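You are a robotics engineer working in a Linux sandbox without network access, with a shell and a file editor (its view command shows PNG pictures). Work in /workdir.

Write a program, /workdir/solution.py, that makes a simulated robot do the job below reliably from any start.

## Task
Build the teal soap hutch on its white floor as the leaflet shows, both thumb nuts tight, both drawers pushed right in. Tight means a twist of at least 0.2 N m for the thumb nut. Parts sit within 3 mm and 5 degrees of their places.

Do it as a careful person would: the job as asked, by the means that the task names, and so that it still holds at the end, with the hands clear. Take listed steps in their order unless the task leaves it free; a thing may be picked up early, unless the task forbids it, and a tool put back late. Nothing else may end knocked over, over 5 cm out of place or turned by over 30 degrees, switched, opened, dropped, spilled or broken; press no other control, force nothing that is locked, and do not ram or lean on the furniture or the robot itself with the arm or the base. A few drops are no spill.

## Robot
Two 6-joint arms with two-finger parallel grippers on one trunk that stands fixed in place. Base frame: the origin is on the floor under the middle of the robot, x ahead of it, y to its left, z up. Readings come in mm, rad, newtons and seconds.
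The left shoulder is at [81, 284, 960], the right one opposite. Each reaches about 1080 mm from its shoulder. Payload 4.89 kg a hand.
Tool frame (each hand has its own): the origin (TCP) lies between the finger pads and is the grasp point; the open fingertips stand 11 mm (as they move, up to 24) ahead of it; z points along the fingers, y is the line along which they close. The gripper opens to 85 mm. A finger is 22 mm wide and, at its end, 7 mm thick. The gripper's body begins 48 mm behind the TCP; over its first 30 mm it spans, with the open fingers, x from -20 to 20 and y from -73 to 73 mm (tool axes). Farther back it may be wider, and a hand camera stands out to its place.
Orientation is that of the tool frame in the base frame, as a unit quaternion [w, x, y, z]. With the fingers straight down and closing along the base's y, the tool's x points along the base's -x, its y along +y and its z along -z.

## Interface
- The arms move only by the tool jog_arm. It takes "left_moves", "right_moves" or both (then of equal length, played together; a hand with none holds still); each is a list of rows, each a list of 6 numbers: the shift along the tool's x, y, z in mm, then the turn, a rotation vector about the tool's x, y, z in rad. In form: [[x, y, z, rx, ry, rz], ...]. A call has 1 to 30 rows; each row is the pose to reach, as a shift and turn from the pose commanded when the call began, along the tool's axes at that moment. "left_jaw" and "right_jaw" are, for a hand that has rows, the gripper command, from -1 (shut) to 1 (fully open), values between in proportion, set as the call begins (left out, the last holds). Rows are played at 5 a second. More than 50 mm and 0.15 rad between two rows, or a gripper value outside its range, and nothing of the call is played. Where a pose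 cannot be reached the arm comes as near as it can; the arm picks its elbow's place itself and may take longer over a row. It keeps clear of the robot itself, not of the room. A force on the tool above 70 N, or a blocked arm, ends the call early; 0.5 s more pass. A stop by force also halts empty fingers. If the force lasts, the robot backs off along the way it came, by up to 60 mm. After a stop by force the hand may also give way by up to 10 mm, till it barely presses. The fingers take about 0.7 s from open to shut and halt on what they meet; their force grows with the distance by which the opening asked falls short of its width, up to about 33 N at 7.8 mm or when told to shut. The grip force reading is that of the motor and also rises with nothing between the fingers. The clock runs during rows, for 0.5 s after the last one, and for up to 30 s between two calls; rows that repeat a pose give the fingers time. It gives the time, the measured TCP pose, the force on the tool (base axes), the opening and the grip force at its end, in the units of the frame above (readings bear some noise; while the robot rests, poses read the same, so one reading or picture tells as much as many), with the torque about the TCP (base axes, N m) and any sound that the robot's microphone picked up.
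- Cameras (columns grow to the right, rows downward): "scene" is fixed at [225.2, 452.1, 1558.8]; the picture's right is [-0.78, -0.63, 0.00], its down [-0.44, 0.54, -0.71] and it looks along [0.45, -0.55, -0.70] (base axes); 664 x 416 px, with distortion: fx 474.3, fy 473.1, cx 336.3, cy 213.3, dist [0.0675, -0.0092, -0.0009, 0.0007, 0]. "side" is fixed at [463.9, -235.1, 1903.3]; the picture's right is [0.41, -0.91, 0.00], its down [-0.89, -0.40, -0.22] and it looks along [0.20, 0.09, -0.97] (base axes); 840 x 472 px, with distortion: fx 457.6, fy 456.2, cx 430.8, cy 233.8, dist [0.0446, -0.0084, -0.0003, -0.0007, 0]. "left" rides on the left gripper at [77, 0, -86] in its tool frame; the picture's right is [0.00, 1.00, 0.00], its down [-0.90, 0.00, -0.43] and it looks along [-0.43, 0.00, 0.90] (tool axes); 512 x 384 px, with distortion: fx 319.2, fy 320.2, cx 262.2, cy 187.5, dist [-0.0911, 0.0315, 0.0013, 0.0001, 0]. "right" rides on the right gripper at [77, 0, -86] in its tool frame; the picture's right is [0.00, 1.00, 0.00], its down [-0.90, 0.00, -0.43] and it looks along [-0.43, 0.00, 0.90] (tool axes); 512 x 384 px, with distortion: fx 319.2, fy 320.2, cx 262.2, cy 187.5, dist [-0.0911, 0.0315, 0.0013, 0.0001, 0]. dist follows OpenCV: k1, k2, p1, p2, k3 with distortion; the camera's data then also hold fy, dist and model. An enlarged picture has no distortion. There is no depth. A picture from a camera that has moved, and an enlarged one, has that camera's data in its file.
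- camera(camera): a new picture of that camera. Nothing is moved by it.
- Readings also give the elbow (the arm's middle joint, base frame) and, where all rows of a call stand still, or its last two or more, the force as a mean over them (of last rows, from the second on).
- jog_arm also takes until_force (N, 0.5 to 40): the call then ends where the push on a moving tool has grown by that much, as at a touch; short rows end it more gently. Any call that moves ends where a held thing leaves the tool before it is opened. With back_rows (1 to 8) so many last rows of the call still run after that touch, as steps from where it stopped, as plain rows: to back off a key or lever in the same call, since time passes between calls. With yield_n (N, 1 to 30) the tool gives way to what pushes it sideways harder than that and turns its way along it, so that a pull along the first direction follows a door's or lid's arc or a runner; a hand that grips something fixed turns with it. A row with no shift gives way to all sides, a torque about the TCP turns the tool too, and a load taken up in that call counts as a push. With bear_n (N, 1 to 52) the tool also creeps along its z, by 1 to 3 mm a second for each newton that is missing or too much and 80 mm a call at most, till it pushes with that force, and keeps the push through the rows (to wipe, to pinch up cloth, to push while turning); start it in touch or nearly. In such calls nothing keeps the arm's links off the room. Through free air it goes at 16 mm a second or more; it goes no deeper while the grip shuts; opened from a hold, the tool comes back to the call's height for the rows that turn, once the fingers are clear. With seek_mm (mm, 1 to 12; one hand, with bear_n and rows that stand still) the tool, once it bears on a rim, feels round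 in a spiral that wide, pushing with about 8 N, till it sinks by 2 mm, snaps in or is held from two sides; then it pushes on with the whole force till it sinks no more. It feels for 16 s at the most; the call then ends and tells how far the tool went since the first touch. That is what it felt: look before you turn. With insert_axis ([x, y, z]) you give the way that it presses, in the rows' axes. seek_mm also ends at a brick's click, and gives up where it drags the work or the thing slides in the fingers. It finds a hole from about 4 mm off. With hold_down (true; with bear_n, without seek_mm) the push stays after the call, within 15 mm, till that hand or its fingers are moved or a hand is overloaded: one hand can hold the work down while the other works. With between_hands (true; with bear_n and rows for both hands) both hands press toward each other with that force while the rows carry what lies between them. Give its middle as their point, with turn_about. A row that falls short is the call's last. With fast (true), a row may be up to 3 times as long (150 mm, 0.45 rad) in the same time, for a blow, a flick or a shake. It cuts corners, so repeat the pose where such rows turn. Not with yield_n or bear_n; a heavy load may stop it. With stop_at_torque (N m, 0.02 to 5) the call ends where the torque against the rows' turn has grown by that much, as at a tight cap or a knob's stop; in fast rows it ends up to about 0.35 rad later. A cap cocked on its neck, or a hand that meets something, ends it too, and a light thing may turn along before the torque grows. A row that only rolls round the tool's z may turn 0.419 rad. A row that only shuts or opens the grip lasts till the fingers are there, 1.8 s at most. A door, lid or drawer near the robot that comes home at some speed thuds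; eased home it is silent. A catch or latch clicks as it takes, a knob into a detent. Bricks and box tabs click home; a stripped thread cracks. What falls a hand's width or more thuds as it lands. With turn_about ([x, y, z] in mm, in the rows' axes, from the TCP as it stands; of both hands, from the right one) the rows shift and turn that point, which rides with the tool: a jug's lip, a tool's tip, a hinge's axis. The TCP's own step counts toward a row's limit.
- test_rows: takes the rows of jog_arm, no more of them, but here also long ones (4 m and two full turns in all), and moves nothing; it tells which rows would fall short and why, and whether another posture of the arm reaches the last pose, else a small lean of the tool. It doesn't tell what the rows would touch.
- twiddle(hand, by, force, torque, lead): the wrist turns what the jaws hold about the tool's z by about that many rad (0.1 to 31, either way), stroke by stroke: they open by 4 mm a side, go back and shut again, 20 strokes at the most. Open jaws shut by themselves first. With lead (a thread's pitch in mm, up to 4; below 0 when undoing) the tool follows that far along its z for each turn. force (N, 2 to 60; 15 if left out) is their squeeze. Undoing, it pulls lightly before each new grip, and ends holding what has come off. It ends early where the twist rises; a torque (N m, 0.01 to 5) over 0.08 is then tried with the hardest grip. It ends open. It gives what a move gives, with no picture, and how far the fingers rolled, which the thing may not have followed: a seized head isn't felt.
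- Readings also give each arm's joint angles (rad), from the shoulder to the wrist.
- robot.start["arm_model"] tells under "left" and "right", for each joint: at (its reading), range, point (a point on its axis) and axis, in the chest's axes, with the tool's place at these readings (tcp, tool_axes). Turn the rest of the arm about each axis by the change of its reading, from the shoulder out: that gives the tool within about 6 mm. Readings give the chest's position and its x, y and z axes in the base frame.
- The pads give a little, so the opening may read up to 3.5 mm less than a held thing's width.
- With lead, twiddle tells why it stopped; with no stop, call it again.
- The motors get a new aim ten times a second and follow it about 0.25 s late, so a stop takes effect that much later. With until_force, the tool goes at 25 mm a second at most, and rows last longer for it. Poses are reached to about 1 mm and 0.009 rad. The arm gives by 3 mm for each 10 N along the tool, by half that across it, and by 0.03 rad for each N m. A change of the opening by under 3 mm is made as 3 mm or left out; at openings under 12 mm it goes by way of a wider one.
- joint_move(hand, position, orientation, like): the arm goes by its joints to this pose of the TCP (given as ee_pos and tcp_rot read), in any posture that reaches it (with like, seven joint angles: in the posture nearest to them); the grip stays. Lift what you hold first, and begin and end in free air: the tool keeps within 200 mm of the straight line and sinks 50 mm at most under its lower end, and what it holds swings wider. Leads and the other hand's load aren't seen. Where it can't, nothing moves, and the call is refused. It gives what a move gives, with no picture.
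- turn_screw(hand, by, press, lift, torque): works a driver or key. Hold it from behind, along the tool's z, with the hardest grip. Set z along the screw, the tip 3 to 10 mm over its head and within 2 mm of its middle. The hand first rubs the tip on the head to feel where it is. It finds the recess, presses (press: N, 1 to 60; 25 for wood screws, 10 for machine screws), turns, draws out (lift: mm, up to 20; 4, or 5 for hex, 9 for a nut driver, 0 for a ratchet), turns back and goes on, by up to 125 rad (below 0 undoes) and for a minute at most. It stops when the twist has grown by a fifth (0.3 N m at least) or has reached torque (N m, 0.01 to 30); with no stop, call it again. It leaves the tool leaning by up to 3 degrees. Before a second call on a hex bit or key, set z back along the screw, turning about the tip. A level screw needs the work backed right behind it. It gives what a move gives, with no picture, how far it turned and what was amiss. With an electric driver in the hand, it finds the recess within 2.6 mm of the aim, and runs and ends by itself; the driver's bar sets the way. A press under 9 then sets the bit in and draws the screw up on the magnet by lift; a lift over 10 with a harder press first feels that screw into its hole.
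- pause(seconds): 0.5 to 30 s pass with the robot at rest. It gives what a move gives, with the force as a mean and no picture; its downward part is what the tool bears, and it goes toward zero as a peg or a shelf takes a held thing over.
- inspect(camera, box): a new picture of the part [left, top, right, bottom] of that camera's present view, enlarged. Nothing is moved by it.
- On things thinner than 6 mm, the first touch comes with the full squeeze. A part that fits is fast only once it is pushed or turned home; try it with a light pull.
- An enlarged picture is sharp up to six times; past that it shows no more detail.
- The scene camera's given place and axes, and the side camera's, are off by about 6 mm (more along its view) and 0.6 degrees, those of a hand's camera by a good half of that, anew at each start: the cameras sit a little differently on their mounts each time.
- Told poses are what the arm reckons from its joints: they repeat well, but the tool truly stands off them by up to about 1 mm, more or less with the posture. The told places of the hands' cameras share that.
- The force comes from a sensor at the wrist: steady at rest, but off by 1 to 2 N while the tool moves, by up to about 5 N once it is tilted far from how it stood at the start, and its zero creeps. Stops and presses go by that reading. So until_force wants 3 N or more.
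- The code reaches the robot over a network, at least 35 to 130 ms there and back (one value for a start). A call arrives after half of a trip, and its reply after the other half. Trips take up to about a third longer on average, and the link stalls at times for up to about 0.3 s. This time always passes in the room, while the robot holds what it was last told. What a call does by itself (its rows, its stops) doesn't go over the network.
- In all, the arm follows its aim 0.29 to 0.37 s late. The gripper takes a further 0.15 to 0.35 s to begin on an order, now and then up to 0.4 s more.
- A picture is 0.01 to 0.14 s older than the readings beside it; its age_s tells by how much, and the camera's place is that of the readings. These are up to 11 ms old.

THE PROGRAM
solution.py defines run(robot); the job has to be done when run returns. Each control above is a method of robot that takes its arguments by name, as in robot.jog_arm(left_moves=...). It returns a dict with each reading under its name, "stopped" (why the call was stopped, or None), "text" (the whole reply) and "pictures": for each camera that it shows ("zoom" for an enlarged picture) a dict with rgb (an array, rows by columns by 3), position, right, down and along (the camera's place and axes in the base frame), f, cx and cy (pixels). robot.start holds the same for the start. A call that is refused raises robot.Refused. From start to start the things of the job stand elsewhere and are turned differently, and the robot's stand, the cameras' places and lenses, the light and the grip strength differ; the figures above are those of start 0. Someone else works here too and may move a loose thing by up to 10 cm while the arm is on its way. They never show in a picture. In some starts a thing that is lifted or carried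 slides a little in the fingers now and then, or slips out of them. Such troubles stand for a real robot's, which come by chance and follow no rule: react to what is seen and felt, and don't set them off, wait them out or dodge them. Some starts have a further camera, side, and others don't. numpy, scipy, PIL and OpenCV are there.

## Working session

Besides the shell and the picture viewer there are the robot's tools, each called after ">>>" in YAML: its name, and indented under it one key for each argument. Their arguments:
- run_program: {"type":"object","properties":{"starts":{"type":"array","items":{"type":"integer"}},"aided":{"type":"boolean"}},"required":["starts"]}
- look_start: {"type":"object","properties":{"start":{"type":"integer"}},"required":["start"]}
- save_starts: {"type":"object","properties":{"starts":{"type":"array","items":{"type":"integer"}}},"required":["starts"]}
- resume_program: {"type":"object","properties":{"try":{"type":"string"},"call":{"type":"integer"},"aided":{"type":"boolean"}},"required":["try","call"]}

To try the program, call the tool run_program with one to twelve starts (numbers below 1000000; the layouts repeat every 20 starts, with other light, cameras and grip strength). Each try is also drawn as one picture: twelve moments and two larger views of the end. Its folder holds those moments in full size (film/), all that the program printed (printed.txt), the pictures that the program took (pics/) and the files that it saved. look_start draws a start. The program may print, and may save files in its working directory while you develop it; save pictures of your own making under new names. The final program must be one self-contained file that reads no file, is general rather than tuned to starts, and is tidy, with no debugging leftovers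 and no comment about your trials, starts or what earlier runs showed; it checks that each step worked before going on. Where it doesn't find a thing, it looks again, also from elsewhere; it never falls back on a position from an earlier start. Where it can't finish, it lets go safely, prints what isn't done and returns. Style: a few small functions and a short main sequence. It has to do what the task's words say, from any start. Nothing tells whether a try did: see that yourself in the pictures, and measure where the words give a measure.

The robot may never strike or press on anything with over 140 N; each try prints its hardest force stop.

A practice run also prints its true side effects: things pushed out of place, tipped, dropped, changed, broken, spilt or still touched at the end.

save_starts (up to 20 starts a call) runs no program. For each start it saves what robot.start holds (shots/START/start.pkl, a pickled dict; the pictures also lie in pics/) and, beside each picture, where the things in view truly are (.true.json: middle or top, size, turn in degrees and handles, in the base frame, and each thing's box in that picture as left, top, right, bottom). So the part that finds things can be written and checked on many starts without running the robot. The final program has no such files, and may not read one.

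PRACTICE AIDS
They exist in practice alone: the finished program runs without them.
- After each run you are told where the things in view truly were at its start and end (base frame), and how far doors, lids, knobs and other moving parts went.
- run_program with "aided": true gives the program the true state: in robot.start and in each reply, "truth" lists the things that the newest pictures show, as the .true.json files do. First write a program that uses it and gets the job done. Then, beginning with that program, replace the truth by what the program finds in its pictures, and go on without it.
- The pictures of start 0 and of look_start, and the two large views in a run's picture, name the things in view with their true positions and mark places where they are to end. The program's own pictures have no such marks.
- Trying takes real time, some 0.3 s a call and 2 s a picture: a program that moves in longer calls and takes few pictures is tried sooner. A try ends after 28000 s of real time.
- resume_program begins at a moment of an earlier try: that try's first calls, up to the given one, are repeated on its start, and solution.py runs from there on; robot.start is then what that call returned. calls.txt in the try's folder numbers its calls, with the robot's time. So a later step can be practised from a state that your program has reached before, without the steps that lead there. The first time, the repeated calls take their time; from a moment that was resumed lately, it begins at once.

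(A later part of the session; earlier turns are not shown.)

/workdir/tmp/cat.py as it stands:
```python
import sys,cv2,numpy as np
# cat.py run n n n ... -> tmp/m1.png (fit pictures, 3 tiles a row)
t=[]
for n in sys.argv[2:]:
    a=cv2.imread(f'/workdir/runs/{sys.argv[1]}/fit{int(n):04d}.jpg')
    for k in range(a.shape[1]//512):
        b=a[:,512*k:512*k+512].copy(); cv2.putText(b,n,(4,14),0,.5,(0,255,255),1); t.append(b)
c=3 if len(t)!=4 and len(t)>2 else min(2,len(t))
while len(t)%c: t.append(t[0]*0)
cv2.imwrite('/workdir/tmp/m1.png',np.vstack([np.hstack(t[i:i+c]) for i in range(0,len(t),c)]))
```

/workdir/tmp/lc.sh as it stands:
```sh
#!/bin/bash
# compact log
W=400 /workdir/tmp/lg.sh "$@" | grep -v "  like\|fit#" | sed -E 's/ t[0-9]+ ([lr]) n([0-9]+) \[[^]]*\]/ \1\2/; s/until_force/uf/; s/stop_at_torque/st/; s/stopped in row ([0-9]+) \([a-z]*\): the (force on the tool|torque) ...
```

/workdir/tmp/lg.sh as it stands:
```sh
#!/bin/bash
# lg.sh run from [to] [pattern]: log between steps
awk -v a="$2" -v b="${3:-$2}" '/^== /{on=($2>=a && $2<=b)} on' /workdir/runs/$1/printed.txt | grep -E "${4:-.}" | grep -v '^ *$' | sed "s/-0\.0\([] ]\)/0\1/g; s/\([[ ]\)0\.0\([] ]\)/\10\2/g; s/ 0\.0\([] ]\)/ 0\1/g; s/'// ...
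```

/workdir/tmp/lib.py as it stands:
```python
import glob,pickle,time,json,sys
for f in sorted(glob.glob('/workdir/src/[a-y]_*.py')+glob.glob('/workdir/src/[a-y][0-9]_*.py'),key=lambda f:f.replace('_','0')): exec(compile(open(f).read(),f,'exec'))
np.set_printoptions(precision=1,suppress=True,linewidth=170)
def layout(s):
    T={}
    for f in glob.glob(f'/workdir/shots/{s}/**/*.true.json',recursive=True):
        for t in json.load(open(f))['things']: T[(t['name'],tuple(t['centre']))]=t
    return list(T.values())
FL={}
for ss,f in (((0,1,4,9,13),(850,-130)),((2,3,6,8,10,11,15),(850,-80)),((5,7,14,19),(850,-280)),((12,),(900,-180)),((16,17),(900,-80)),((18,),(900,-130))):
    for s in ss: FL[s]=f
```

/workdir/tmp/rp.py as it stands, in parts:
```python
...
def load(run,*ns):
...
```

View /workdir/runs/024_start52/film.png

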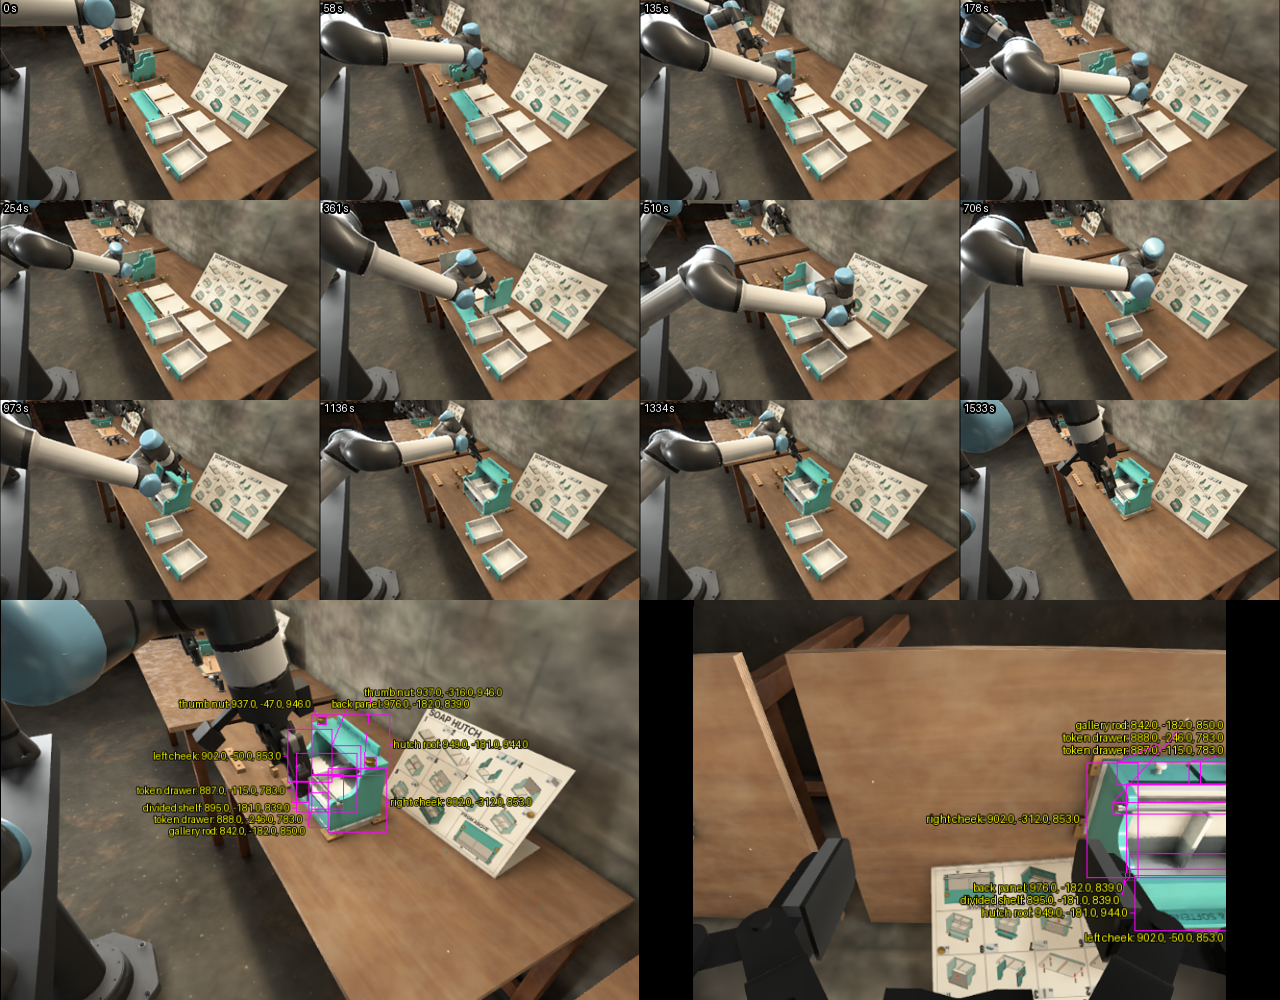

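```bash
cd /workdir; grep -l LOST runs/*/printed.txt; for f in $(grep -l LOST runs/*/printed.txt); do grep -E "LOST|^  truth" $f | head -4 | cut -c1-330; done; cat tmp/rp.py; W=190 tmp/lc.sh 023_start47 10 10 | sed -E 's/ T\[[^]]*\]//' | head -34
```

```text
runs/021_start25/printed.txt
runs/021_start38/printed.txt
runs/022_start38/printed.txt
runs/023_start43/printed.txt
runs/023_start58/printed.txt
  #85 LOST the dowel slipped out of the fingers at [706.3 -38.1 929.9] 't: 211.7\nleft_ee_pos: [429.2, 470.4, 1159.9]\nleft_tcp_rot: [0.087, 0.0, 0.996, -0.001]\nleft_ft_force: [-0.3, 0.3, -0.3]\nleft_ft_torque: [-0.02, -0.04,' ['heard: thud']
 | LOST#85, rec dowel#85, rec dowel#94, rec dowel#103, rec dowel#112, rec dowel#121, rec dowel#130 real 1093s
  #127 LOST the right cheek slipped out of the fingers at [840.6 150.6 886.1] 't: 288.5\nleft_ee_pos: [431.6, 471.9, 1160.3]\nleft_tcp_rot: [0.087, 0.004, 0.996, -0.001]\nleft_ft_force: [-0.1, 0.0, 0.0]\nleft_ft_torque: [-0.01, -0.02' []
 | LOST#127, rec right c#127, jam rod#246, jam rod#255, jam rod#267, jam rod#279, jam rod#288, jam rod#300, jam rod#314, jam rod#323, jam rod#332, jam rod#341, jam rod#350, jam rod#359, jam rod#370, jam rod#379, jam rod#388, jam rod#400, rec rod#414, rec rod#423, rec rod#432 real 1346s
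  #152 LOST the left cheek slipped out of the fingers at [897.0 67.3 1008.4]  []
  truth [([800.0, 137.0, 864.0], -90.0, 27)] mine [879.9 214.4 884.9]
 | LOST#152, rec left ch#152 real 579s
  #140 LOST the right cheek slipped out of the fingers at [804.7 143.6 935.3]  []
  truth [([825.0, 203.0, 840.0], -89.0, 0)] mine [824.7 203.5 840.0]
  #157 LOST the right cheek slipped out of the fingers at [784.6 198.9 882.9]  []
  truth [([821.0, 203.0, 840.0], -90.0, 0)] mine [820.7 203.6 840.0]
  truth [([755.0, -26.0, 748.0], 170.0, 0), ([751.0, 131.0, 748.0], 67.0, 0)] mine [754.8 -27.2 748.4]
  #323 LOST the thumb nut slipped out of the fingers at [917.8 -273.5 1011.5]  []
  truth [([958.0, -333.0, 934.0], 164.0, 4), ([751.0, 131.0, 748.0], 67.0, 0)] mine [933.8 -267.5 981.5]
 | rec thumb n#280, LOST#323, rec thumb n#323 real 1217s
from lib import *
import os
def make(name,k):
    return {'floor':lambda:Thing('floor',floor_shape()),'dowel strip':lambda:Thing(name,strip_shape()),'comb':lambda:Thing(name,comb_shape()),'rests':lambda:Thing(name,rests_shape()),'dowel':lambda:dowel((0,0)),'right cheek':lambda:cheek(name,-1),'left cheek':lambda:cheek(name,1),'back panel':panel,'shelf':shelf,'rod':rod,'roof':roof,'thumb nut':lambda:nut(1),'drawer':lambda:drawer(1)}[name]()
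def load(run,*ns):
    pics=[]
    for n in ns:
        d=pickle.load(open(f'/workdir/runs/{run}/snap{n:04d}.pkl','rb')); rgb=cv2.imdecode(d['png'],1); P=d['pose']
        p=Picture(dict(f=d['f'],cx=d['centre'][0],cy=d['centre'][1],position=P[:3,3],right=P[:3,0],down=P[:3,1],along=P[:3,2],rgb=rgb),SAME)
        p.rgb=rgb; p.hands=[gripper(round(o)).at(P) for o,P in d['hands']]; p.tools=d['hands']; pics.append(p)
    things,hutch=[],[]
    for k,(name,P,h) in enumerate(d['things']):
        if name=='jig': continue
        t=make(name,k); t.pose=P; things.append(t)
        if h: hutch.append(t)
    return pics,things,hutch
def overlay(p, things, scene):
    im = p.rgb[:, :, ::-1].copy(); r = render(p, things + [t for t in scene if t not in things])
    for t in things:
        pts, px, ac, st, ap = outline(p, t, r)
        if not len(pts): continue
        o, w = nearest_peaks(contrast(p, px, ac, st, 4), np.zeros(len(px)), 0.8)
        for q, ww in zip(px, w):
            u, v = np.round(q).astype(int); im[v, u] = (0, 255, 0) if ww > 0.2 else (0, 0, 255)
    return np.ascontiguousarray(im[::-1, ::-1])
def wire(p,im,t,col=(255,255,0)):
    for a,b,_,_ in t.edges:
        px,d=p.project(placed(t.pose,[a,b]))
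        if d.min()>20: px=(p.size-1-px); cv2.line(im,tuple(np.round(px[0]*8).astype(int)),tuple(np.round(px[1]*8).astype(int)),col,1,cv2.LINE_AA,3)
def sheet(ims,c=3,out='/workdir/tmp/m1.png'):
    ims=list(ims)
    while len(ims)%c: ims.append(ims[0]*0)
    cv2.imwrite(out,np.vstack([np.hstack(ims[i:i+c]) for i in range(0,len(ims),c)]))
DEG=np.array([1,1,1,57.3,57.3,57.3])
== 10 nut from call 291
plan nut: right cost 6.1 pt [0 0 4] tilt 0 lean 0 2.7s
#292 r30 {jaw: -0.04} -> [504.2 -125.6 906.2] F[0.2 -0.5 0.3] o40.8
#293 r11 {jaw: -0.04} -> [645.4 -44.6 837.4] F[0.4 -0.1 1.0] o40.8
#295 r1  -> [646.2 -41.9 815.0] F[0.7 0.3 1.1] o40.8
#296 r10 {uf: 8} -> [645.8 -42.5 767.5] F[0.3 -0.5 1.0] o40.8
#297 r3 {jaw: -1.0} -> [645.8 -42.5 767.4] F[0.2 -0.4 0.9] o27.2
#298 r3  -> [645.8 -41.9 797.5] F[-0.2 0.1 -0.6] o27.2
#299 r27  -> [869.2 -413.8 1009.3] F[0.1 -0.7 0] o27.2
#300 l4 {jaw: 1.0} -> [808.1 -154.8 1134.7] F[0.8 0.1 -1.5] o85.0
meas#302 nut held err [3.7 0.4 -4.7] rel [3.3 -0.7 -4.8] tilt 0 yaw -43.0 [-17.8 1.3 39.8 0 0.8 -0.2]
#303 r10  -> [886.5 -415.2 986.3] F[0.3 -0.1 0.2] o27.2
#306 l7 {jaw: 1.0} -> [695.0 -224.5 1121.1] F[-0.8 -0.6 -1.7] o85.0
meas#307 nut held err [4.7 1.8 -5.9] rel [4.3 0.6 -6.0] tilt 1 yaw -28.0 [1.4 -0.4 14.6 -0.5 0 14.8]
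#308 r2 {uf: 7} -> [884.6 -414.9 988.4] F[0.3 -0.2 -0.5] o27.2
#309 r8 {uf: 7} -> [884.8 -414.8 978.9] F[0.2 0.6 0.3] o27.2
#310 r7 {uf: 4} -> [884.8 -414.8 976.6] F[0.1 0 1.8] o27.2 STOP7
meas#312 nut held err [0.5 1.4 0.3] rel [0.1 0.2 0.2] tilt 1 yaw -28.0 [-3.6 -0.8 10.8 -0.3 -1.1 14.8]
#313 r1  -> [887.5 -414.8 976.5] F[-2.8 -0.4 6.7] o27.2
#314 r2  -> [888.5 -414.3 981.4] F[0.4 0 -0.4] o27.2
#315 r4  -> [873.7 -415.0 1010.1] F[-0.1 -0.2 -0.5] o27.2
meas#317 nut held err [1.0 0.4 -0.2] rel [0.5 -0.8 -0.3] tilt 0 yaw -27.0 [-15.3 -0.7 44.3 0.1 -0.1 15.3]
#318 r30  -> [883.3 -417.2 988.5] F[0.2 0.7 0] o27.2
#319 r10  -> [887.0 -417.7 981.9] F[-0.3 0 0.3] o27.2
#322 l2 {jaw: 1.0} -> [695.1 -224.5 1121.1] F[-0.7 -0.8 -2.4] o85.0
meas#323 nut held err [0.6 1.8 0.1] rel [0.1 0.6 0] tilt 0 yaw -87.0 [-0.7 1.6 16.6 0 -0.2 -44.6]
#324 r2 {uf: 7} -> [887.5 -420.4 980.7] F[0 0.3 -0.2] o27.2
#325 r8 {uf: 7} -> [887.6 -420.3 971.3] F[0.1 0.2 -0.4] o27.2
#326 r6 {uf: 4} -> [887.6 -420.1 971.3] F[0.9 0.5 1.7] o27.2 STOP5
meas#328 nut held err [1.0 1.7 0.8] rel [0.1 0.6 1.2] tilt 0 yaw -87.0 [-0.3 -0.4 6.3 0.4 0.3 -44.8]
#329 r19 {st: 0.3, jaw: -1.0} -> [879.1 -413.8 970.8] F[1.8 -2.1 2.7] o27.2
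#330 r19 {jaw: -0.04} -> [887.7 -419.0 965.2] F[-0.5 -0.6 0.4] o41.2
#331 r19 {st: 0.3, jaw: -1.0} -> [878.7 -414.0 965.0] F[-0.9 -3.2 0.2] o25.2
#332 r19 {jaw: -0.04} -> [887.6 -419.5 964.7] F[0 -0.1 0.7] o41.2
```

```bash
cd /workdir; W=200 tmp/lg.sh 023_start47 10 10 "fit#(295|30[27])|like" | head -20; W=190 tmp/lc.sh 023_start58 10 10 | sed -E 's/ T\[[^]]*\]//' | head -16; python tmp/cat.py 023_start47 295 302 307; ls runs/021_start25 | grep -c snap; ls runs/021_start25 | grep snap | tr '\n' ' ' | cut -c1-600
```

```text
     like 0.43
  fit#302 cams [1.74 0.26] [2.29 0.20]
  fit#302 thumb nut 0.36 moved[1.8 1.1 0.8 0 0 0] cams [0.21 0.00] [0.61 0.03]
     like 0.28
  fit#302 thumb nut 0.55 moved[-4.4 1.9 2.1 0 -1.0 0] cams [0.23 0.01] [0.63 0.03]
     like 0.49
  fit#302 thumb nut 0.58 moved[-2.0 1.5 10.7 0 0.8 0] cams [0.48 0.01] [0.59 0.03]
     like 0.50
  fit#307 cams [1.63 0.28] [2.71 0.25] [2.36 0.20]
  fit#307 thumb nut 0.41 moved[1.4 -0.4 -1.9 0 0 0] cams [0.93 0.01] [0.61 0.03] [0.48 0.02]
     like 0.35
  fit#307 thumb nut 0.40 moved[1.3 -0.4 -1.9 0 1.2 0] cams [0.34 0.01] [0.66 0.03] [0.44 0.02]
     like 0.32
  fit#307 thumb nut 0.30 moved[8.1 -1.5 0.4 0 0.9 0] cams [0.62 0.01] [0.64 0.03] [0.42 0.02]
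     like 0.20
     like 0.38
     like 0.49
     like 0.28
     like 0.61
     like 0.61
== 10 nut from call 278
plan nut: right cost 6.5 pt [0 0 4] tilt 40 lean 0 2.0s
#279 r26 {jaw: -0.04} -> [684.3 48.9 824.0] F[-0.8 -5.1 -0.1] o40.9
the nut is not where it was
#281 r9 {uf: 5} -> [655.5 49.1 858.3] F[-0.9 -5.2 -1.6] o40.9
#282 l12 {jaw: 1.0} -> [612.7 329.9 1159.3] F[-0.3 -0.5 1.2] o85.0
#283 r14 {jaw: 1.0} -> [613.2 -260.6 1161.2] F[-0.4 -1.0 -0.2] o85.0
#286 r10 {jaw: 1.0} -> [614.0 -560.4 1160.8] F[-0.3 -0.8 -0.2] o85.0
#287 l11 {jaw: 1.0} -> [613.3 29.8 1158.9] F[0.7 -0.3 0.7] o85.0
cands nut: 0.63@[755 -27 740]0 0.13@[646 503 740]0 0.12@[1050 -315 740]0
truth [([755.0, -26.0, 748.0], 170.0, 0), ([751.0, 131.0, 748.0], 67.0, 0)] mine [754.8 -27.2 748.4]
plan nut: right cost 6.5 pt [0 0 4] tilt 40 lean 0 2.0s
#290 r25 {jaw: -0.04} -> [703.5 -27.6 822.5] F[-1.2 -4.9 -1.1] o41.6
#292 r1  -> [717.4 -27.2 806.2] F[-0.8 -4.7 0] o41.6
#293 r10 {uf: 8} -> [748.4 -27.7 769.4] F[-1.1 -4.3 -0.7] o41.6
#294 r3 {jaw: -1.0} -> [748.3 -27.7 769.4] F[-0.8 -4.0 0.1] o26.5
53
snap0003.pkl snap0004.pkl snap0007.pkl snap0008.pkl snap0011.pkl snap0013.pkl snap0015.pkl snap0017.pkl snap0020.pkl snap0022.pkl snap0024.pkl snap0026.pkl snap0028.pkl snap0035.pkl snap0036.pkl snap0038.pkl snap0039.pkl snap0046.pkl snap0047.pkl snap0051.pkl snap0058.pkl snap0059.pkl snap0064.pkl snap0065.pkl snap0067.pkl snap0068.pkl snap0075.pkl snap0076.pkl snap0080.pkl snap0089.pkl snap0090.pkl snap0093.pkl snap0094.pkl snap0098.pkl snap0099.pkl snap0102.pkl snap0103.pkl snap0107.pkl snap0108.pkl snap0111.pkl snap0112.pkl snap0116.pkl snap0117.pkl snap0120.pkl snap0121.pkl snap0125.pkl sn[ WARN:0@0.009] global loadsave.cpp:275 findDecoder imread_('/workdir/runs/023_start47/fit0295.jpg'): can't open/read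 file: check file path/integrity
Traceback (most recent call last):
  File "/workdir/tmp/cat.py", line 6, in <module>
    for k in range(a.shape[1]//512):
                   ^^^^^^^
AttributeError: 'NoneType' object has no attribute 'shape'
```

View /workdir/tmp/m1.png

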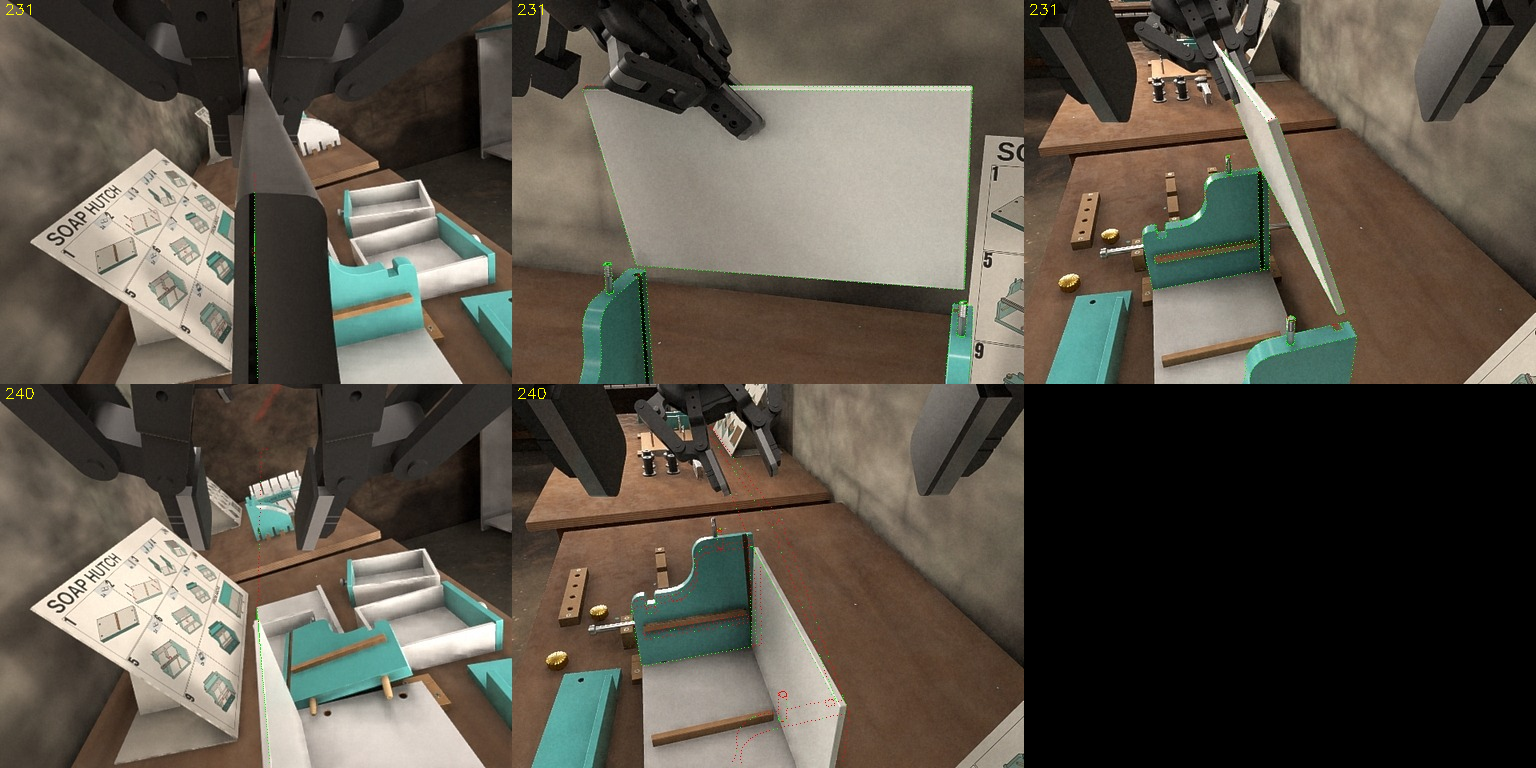

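```bash
cd /workdir; python tmp/cat.py 023_start47 302 307 312; W=200 tmp/lg.sh 023_start47 10 10 "#29[3-7]|like" | head -8; ls runs/023_start47 | grep -E "fit029"
```

```text
  #293 t686 r n11 [-132.7 -95.0 69.2 1.7 2.3 -25.6] {jaw: -0.04} -> [645.4 -44.6 837.4] F[0.4 -0.1 1.0] T[0.03 0.01 -0.01] o40.8 g0  
  fit#294 thumb nut 0.47 moved[0.3 2.6 0 0 0 -0.1] cams [0.01 0.00]
     like 0.43
  #295 t687 r n1 [-2.6 -0.3 21.9 0 -0.1 0]  -> [646.2 -41.9 815.0] F[0.7 0.3 1.1] T[-0.02 0.08 0.00] o40.8 g0  
  #296 t690 r n10 [0 0 48.0 0 0 0] {until_force: 8} -> [645.8 -42.5 767.5] F[0.3 -0.5 1.0] T[0.08 0.02 0.01] o40.8 g0  
  #297 t691 r n3 [0 0 0 0 0 0] {jaw: -1.0} -> [645.8 -42.5 767.4] F[0.2 -0.4 0.9] T[0.08 -0.03 0.02] o27.2 g40  
     like 0.28
     like 0.49
fit0291.jpg
fit0294.jpg
```

View /workdir/tmp/m1.png

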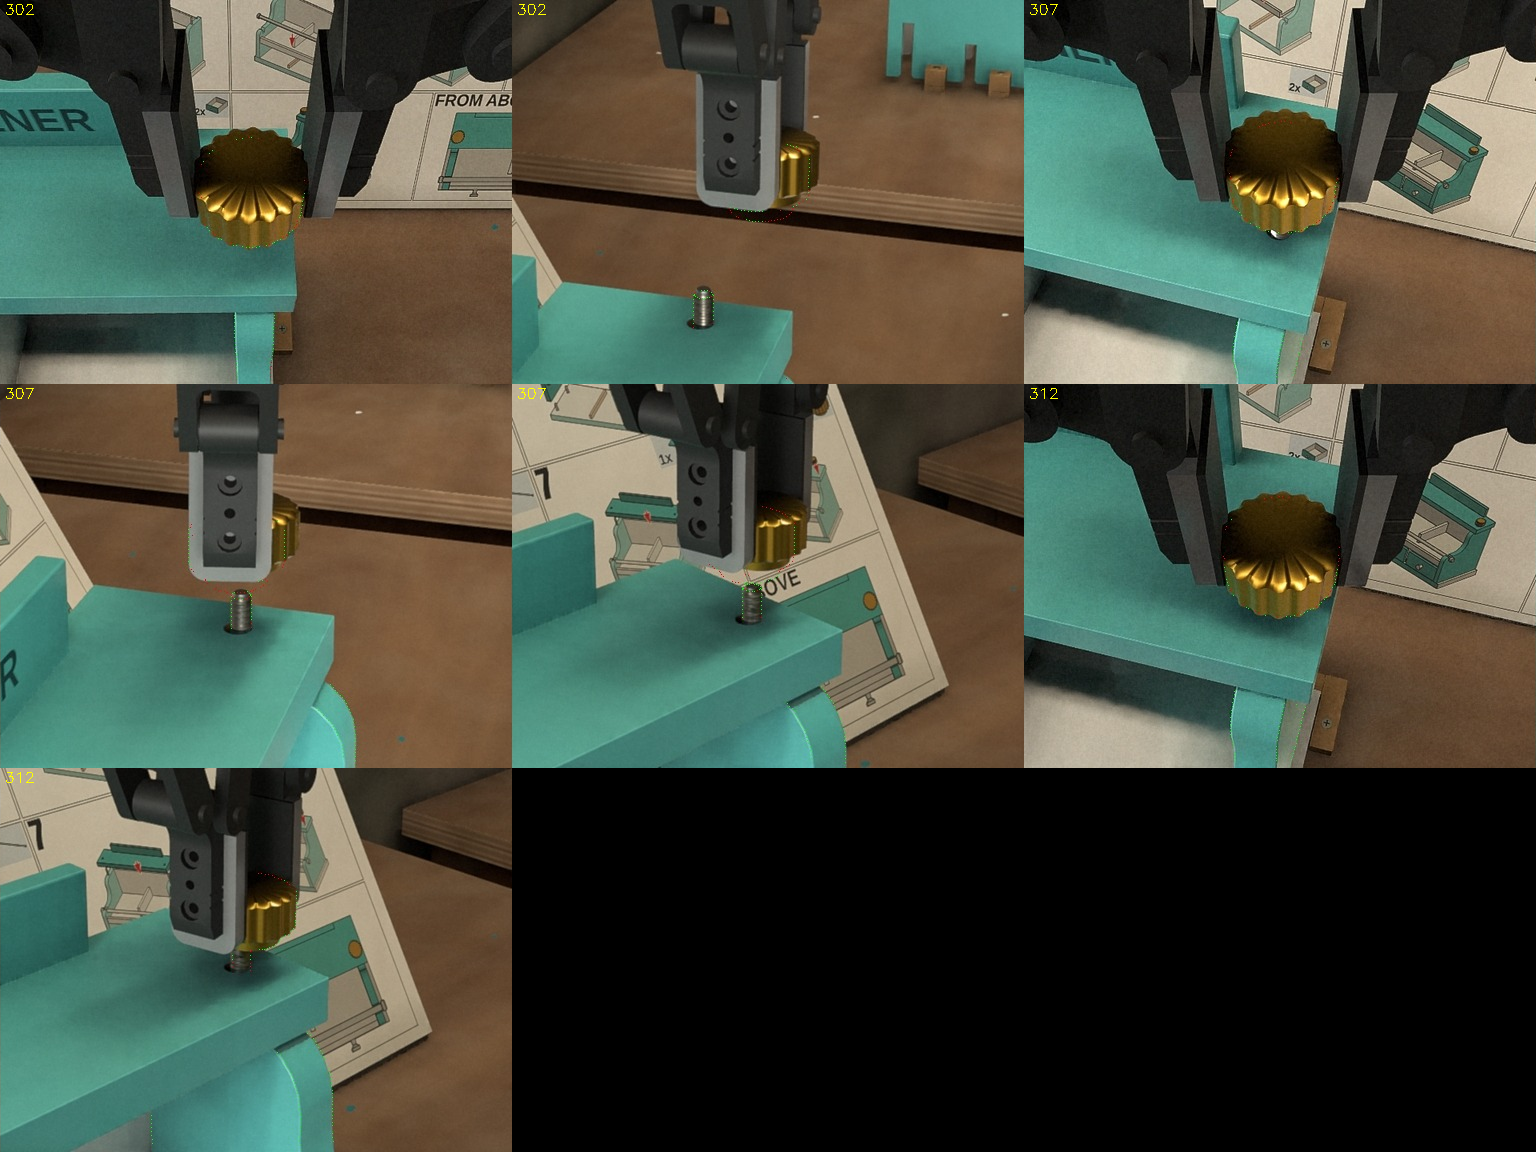

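```bash
cd /workdir; python tmp/cat.py 023_start47 294; grep -E "cands thumb" runs/023_start47/printed.txt | head -3; python - <<'EOF'
import pickle
d=pickle.load(open('/workdir/runs/023_start47/snap0294.pkl','rb'))
print([(q['centre']) for q in d['truth'] if 'nut' in q['name']],[P[:3,3].round(1) for n,P,h in d['things'] if 'nut' in n])
EOF
for r in runs/023_* runs/024_*; do awk '/jaw/{g=1} /fit#/{f=$0} /like/{if(prev ~ /fit#/ && prev ~ /cams \[[^]]*\]$/) print FILENAME, prev, $2} {prev=$0}' $r/printed.txt; done | sed -E 's/runs.//; s/.printed.txt//; s/cams \[[^]]*\]//; s/ +/ /g' | awk '{print}' | grep -v dowel | sort -k3,4 | cut -c1-100 | head -70
```

```text
 cands thumb nut: 0.67@[709 14 740]0 0.67@[645 -44 740]-0 0.21@[651 7 740]-0
 cands thumb nut: 0.67@[645 -44 740]-0 0.21@[651 7 740]-0 0.20@[650 148 740]-0
[[646.0, -47.0, 748.0], [710.0, 11.0, 748.0]] [array([645.5, -44.4, 740. ]), array([709.1,  13.6, 740. ])]
023_start43 fit#218 back panel 0.95 moved[0.5 -1.7 0.1 0.2 0.0 -0.2] 0.95
023_start44 fit#177 back panel 0.93 moved[0.6 1.0 0.1 -0.0 -0.1 0.0] 0.90
023_start47 fit#173 back panel 0.97 moved[-0.7 0.0 -0.0 -0.0 -0.0 0.1] 0.97
023_start48 fit#171 back panel 0.92 moved[-0.2 -0.6 0.0 0.0 0.0 -0.1] 0.91
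023_start52 fit#195 back panel 0.96 moved[3.6 1.7 0.0 0.0 -0.3 -0.0] 0.95
023_start56 fit#171 back panel 0.92 moved[0.4 -0.6 0.1 0.0 0.0 -0.2] 0.89
023_start58 fit#170 back panel 0.97 moved[0.8 0.4 0.0 0.0 -0.0 -0.1] 0.97
024_start52 fit#582 drawer 0.85 moved[-0.1 1.0 -0.1 -0.0 0.0 0.1] 0.83
024_start52 fit#613 drawer 0.87 moved[0.1 -1.2 0.1 0.7 0.0 0.1] 0.85
023_start43 fit#195 left cheek 0.82 moved[1.0 0.5 0.3 -0.0 -0.1 -0.0] 0.80
023_start44 fit#154 left cheek 0.80 moved[-1.5 0.6 0.0 -0.0 -0.1 -0.0] 0.76
023_start47 fit#148 left cheek 0.75 moved[0.2 0.3 0.1 -0.0 -0.1 -0.0] 0.73
023_start48 fit#148 left cheek 0.88 moved[-0.6 -0.0 0.2 0.0 -0.1 -0.1] 0.85
023_start52 fit#170 left cheek 0.77 moved[0.9 -1.3 -0.1 0.0 0.2 0.1] 0.73
023_start56 fit#148 left cheek 0.71 moved[-0.5 1.0 0.2 0.1 -0.1 -0.1] 0.68
023_start58 fit#147 left cheek 0.70 moved[0.1 1.4 0.0 0.0 0.0 -0.2] 0.67
023_start43 fit#135 right cheek 0.89 moved[-0.2 0.5 0.0 0.1 -0.1 -0.0] 0.85
023_start43 fit#153 right cheek 0.90 moved[-1.0 0.2 -0.1 0.1 -0.1 -0.1] 0.87
023_start43 fit#172 right cheek 0.91 moved[-1.1 -0.2 -0.2 0.1 -0.1 -0.0] 0.87
023_start44 fit#131 right cheek 0.87 moved[0.7 0.9 0.0 0.1 -0.1 -0.0] 0.83
023_start47 fit#124 right cheek 0.86 moved[-0.1 0.3 0.3 -0.0 -0.1 0.1] 0.84
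023_start48 fit#125 right cheek 0.89 moved[-1.7 1.0 -0.2 -0.0 0.0 -0.4] 0.86
023_start52 fit#147 right cheek 0.72 moved[-0.1 0.9 -0.0 -0.0 -0.1 -0.1] 0.69
023_start56 fit#125 right cheek 0.90 moved[-1.2 1.5 -0.0 0.1 -0.1 -0.1] 0.78
023_start58 fit#124 right cheek 0.88 moved[-1.0 1.3 -0.0 0.1 -0.0 -0.1] 0.82
023_start47 fit#230 rod 0.67 moved[-0.5 -1.1 0.0 -0.1 -0.0 -0.0] 0.57
023_start56 fit#228 rod 0.77 moved[0.0 -0.3 -0.0 -0.1 0.0 -0.1] 0.56
023_start47 fit#246 rod 0.81 moved[-0.4 -1.0 0.0 -0.1 -0.0 -0.0] 0.68
023_start48 fit#228 rod 0.81 moved[-0.0 -0.6 0.0 -0.1 0.0 -0.1] 0.66
023_start44 fit#236 rod 0.87 moved[-0.1 -1.0 -0.1 -0.1 -0.0 0.1] 0.82
023_start58 fit#228 rod 0.94 moved[-1.6 0.0 -0.0 -0.0 -0.0 0.3] 0.87
023_start52 fit#255 rod 0.97 moved[1.1 0.0 -0.0 0.0 0.0 0.2] 0.89
023_start45 fit#28 roof 0.28 moved[5.5 0.1 -0.0 0.1 0.0 2.8] 0.14
023_start48 fit#252 roof 0.89 moved[-0.4 -0.0 -0.2 0.0 -0.3 -0.0] 0.81
023_start52 fit#283 roof 0.93 moved[-0.6 -0.3 -0.2 -0.0 -0.0 0.0] 0.78
023_start58 fit#257 roof 0.93 moved[0.7 -1.2 -0.3 0.1 -0.2 -0.0] 0.68
023_start47 fit#269 roof 0.95 moved[-0.1 0.0 -0.2 0.0 0.1 -0.0] 0.77
023_start56 fit#252 roof 0.95 moved[-0.0 -1.1 -0.3 0.2 0.0 0.1] 0.63
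023_start44 fit#264 roof 0.97 moved[0.7 -0.1 -0.2 0.0 0.0 -0.0] 0.75
023_start52 fit#28 roof 0.97 moved[-0.1 0.8 0.0 0.1 0.0 0.0] 0.82
023_start48 fit#201 shelf 0.88 moved[1.6 -0.4 -0.3 0.0 0.1 -0.0] 0.88
023_start47 fit#204 shelf 0.91 moved[1.5 -0.5 0.3 0.0 0.1 0.0] 0.90
023_start58 fit#200 shelf 0.96 moved[-1.9 0.5 -0.2 0.0 0.0 0.0] 0.96
023_start52 fit#227 shelf 0.97 moved[1.4 -0.2 -0.1 0.1 0.1 0.0] 0.95
023_start44 fit#207 shelf 0.98 moved[0.6 -0.3 0.0 0.0 0.1 0.0] 0.98
023_start56 fit#201 shelf 0.99 moved[2.2 -0.5 0.0 0.1 0.0 -0.0] 0.92
023_start44 fit#288 thumb nut 0.52 moved[1.3 -1.4 0.1 0.0 0.0 0.0] 0.42
023_start47 fit#294 thumb nut 0.47 moved[0.3 2.6 0.0 -0.0 0.0 -0.1] 0.43
023_start52 fit#306 thumb nut 0.57 moved[-1.7 0.8 0.1 0.0 -0.1 -0.0] 0.55
023_start52 fit#375 thumb nut 0.68 moved[-1.8 1.5 0.0 -0.0 -0.0 0.0] 0.67
023_start56 fit#277 thumb nut 0.62 moved[-1.4 -0.3 0.0 0.0 -0.0 -0.1] 0.54
023_start56 fit#304 thumb nut 0.82 moved[-0.5 1.9 0.1 -0.0 -0.0 -0.1] 0.78
023_start58 fit#280 thumb nut 0.08 moved[0.6 0.8 0.0 -0.0 -0.0 -0.0] 0.03
023_start58 fit#291 thumb nut 0.59 moved[0.0 0.1 0.1 0.0 -0.0 -0.0] 0.55
023_start58 fit#318 thumb nut 0.55 moved[0.4 -0.0 0.1 0.0 0.0 -0.0] 0.53
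024_start52 fit#307 thumb nut 0.51 moved[-1.6 0.7 0.1 0.0 -0.0 0.0] 0.49
024_start52 fit#430 thumb nut 0.63 moved[-1.9 1.4 0.0 -0.0 -0.0 0.0] 0.61
```

View /workdir/tmp/m1.png

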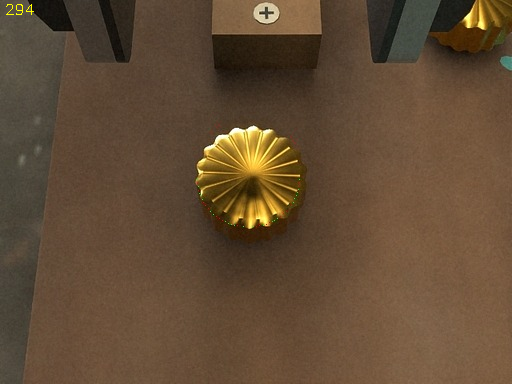

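```bash
cd /workdir; ls; wc -l src/*.py; cat build.py; ls runs | tail -30
```

```text
build.py
pics
runs
shots
solution.py
src
start0
tmp
  205 src/a2_parts.py
  165 src/a_geom.py
   60 src/b2_search.py
  219 src/b_see.py
  235 src/c_arm.py
   88 src/d_plan.py
  112 src/e_find.py
  280 src/f_build.py
  124 src/zdev.py
 1488 total
#!/usr/bin/env python
# build.py final | dev [upto] [run_dir k] [extra.py]
import sys,glob,json,pickle,base64
fs=sorted([f for f in glob.glob('/workdir/src/*.py') if 'zdev' not in f],key=lambda f:f.replace('_','0'))
s=''.join(open(f).read() for f in fs)
if sys.argv[1]=='dev':
    a=[x for x in sys.argv[2:] if not x.endswith('.py')]; upto=int(a[0]) if a else 14; st=''
    if len(a)>1:
        st=json.load(open(glob.glob(f'/workdir/runs/{a[1]}/**/state{a[2]}.json',recursive=True)[0])); print('resume at call',pickle.loads(base64.b64decode(st))['n'])
    s+=f'\nSTATE={st!r}\nUPTO={upto}\nPAD=45\n'+open('/workdir/src/zdev.py').read()
    for x in sys.argv[2:]:
        if x.endswith('.py'): s+='\n'+open(x).read()
compile(s,'solution.py','exec'); open('/workdir/solution.py','w').write(s); print(len(s.splitlines()),'lines')
015_start0
016_start0
017_start0
018_start0
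019_start0
020_start20
020_start25
020_start32
020_start38
021_start20
021_start25
021_start32
021_start38
022_start20
022_start21
022_start27
022_start29
022_start32
022_start36
022_start38
022_start42
023_start43
023_start44
023_start45
023_start47
023_start48
023_start52
023_start56
023_start58
024_start52
```

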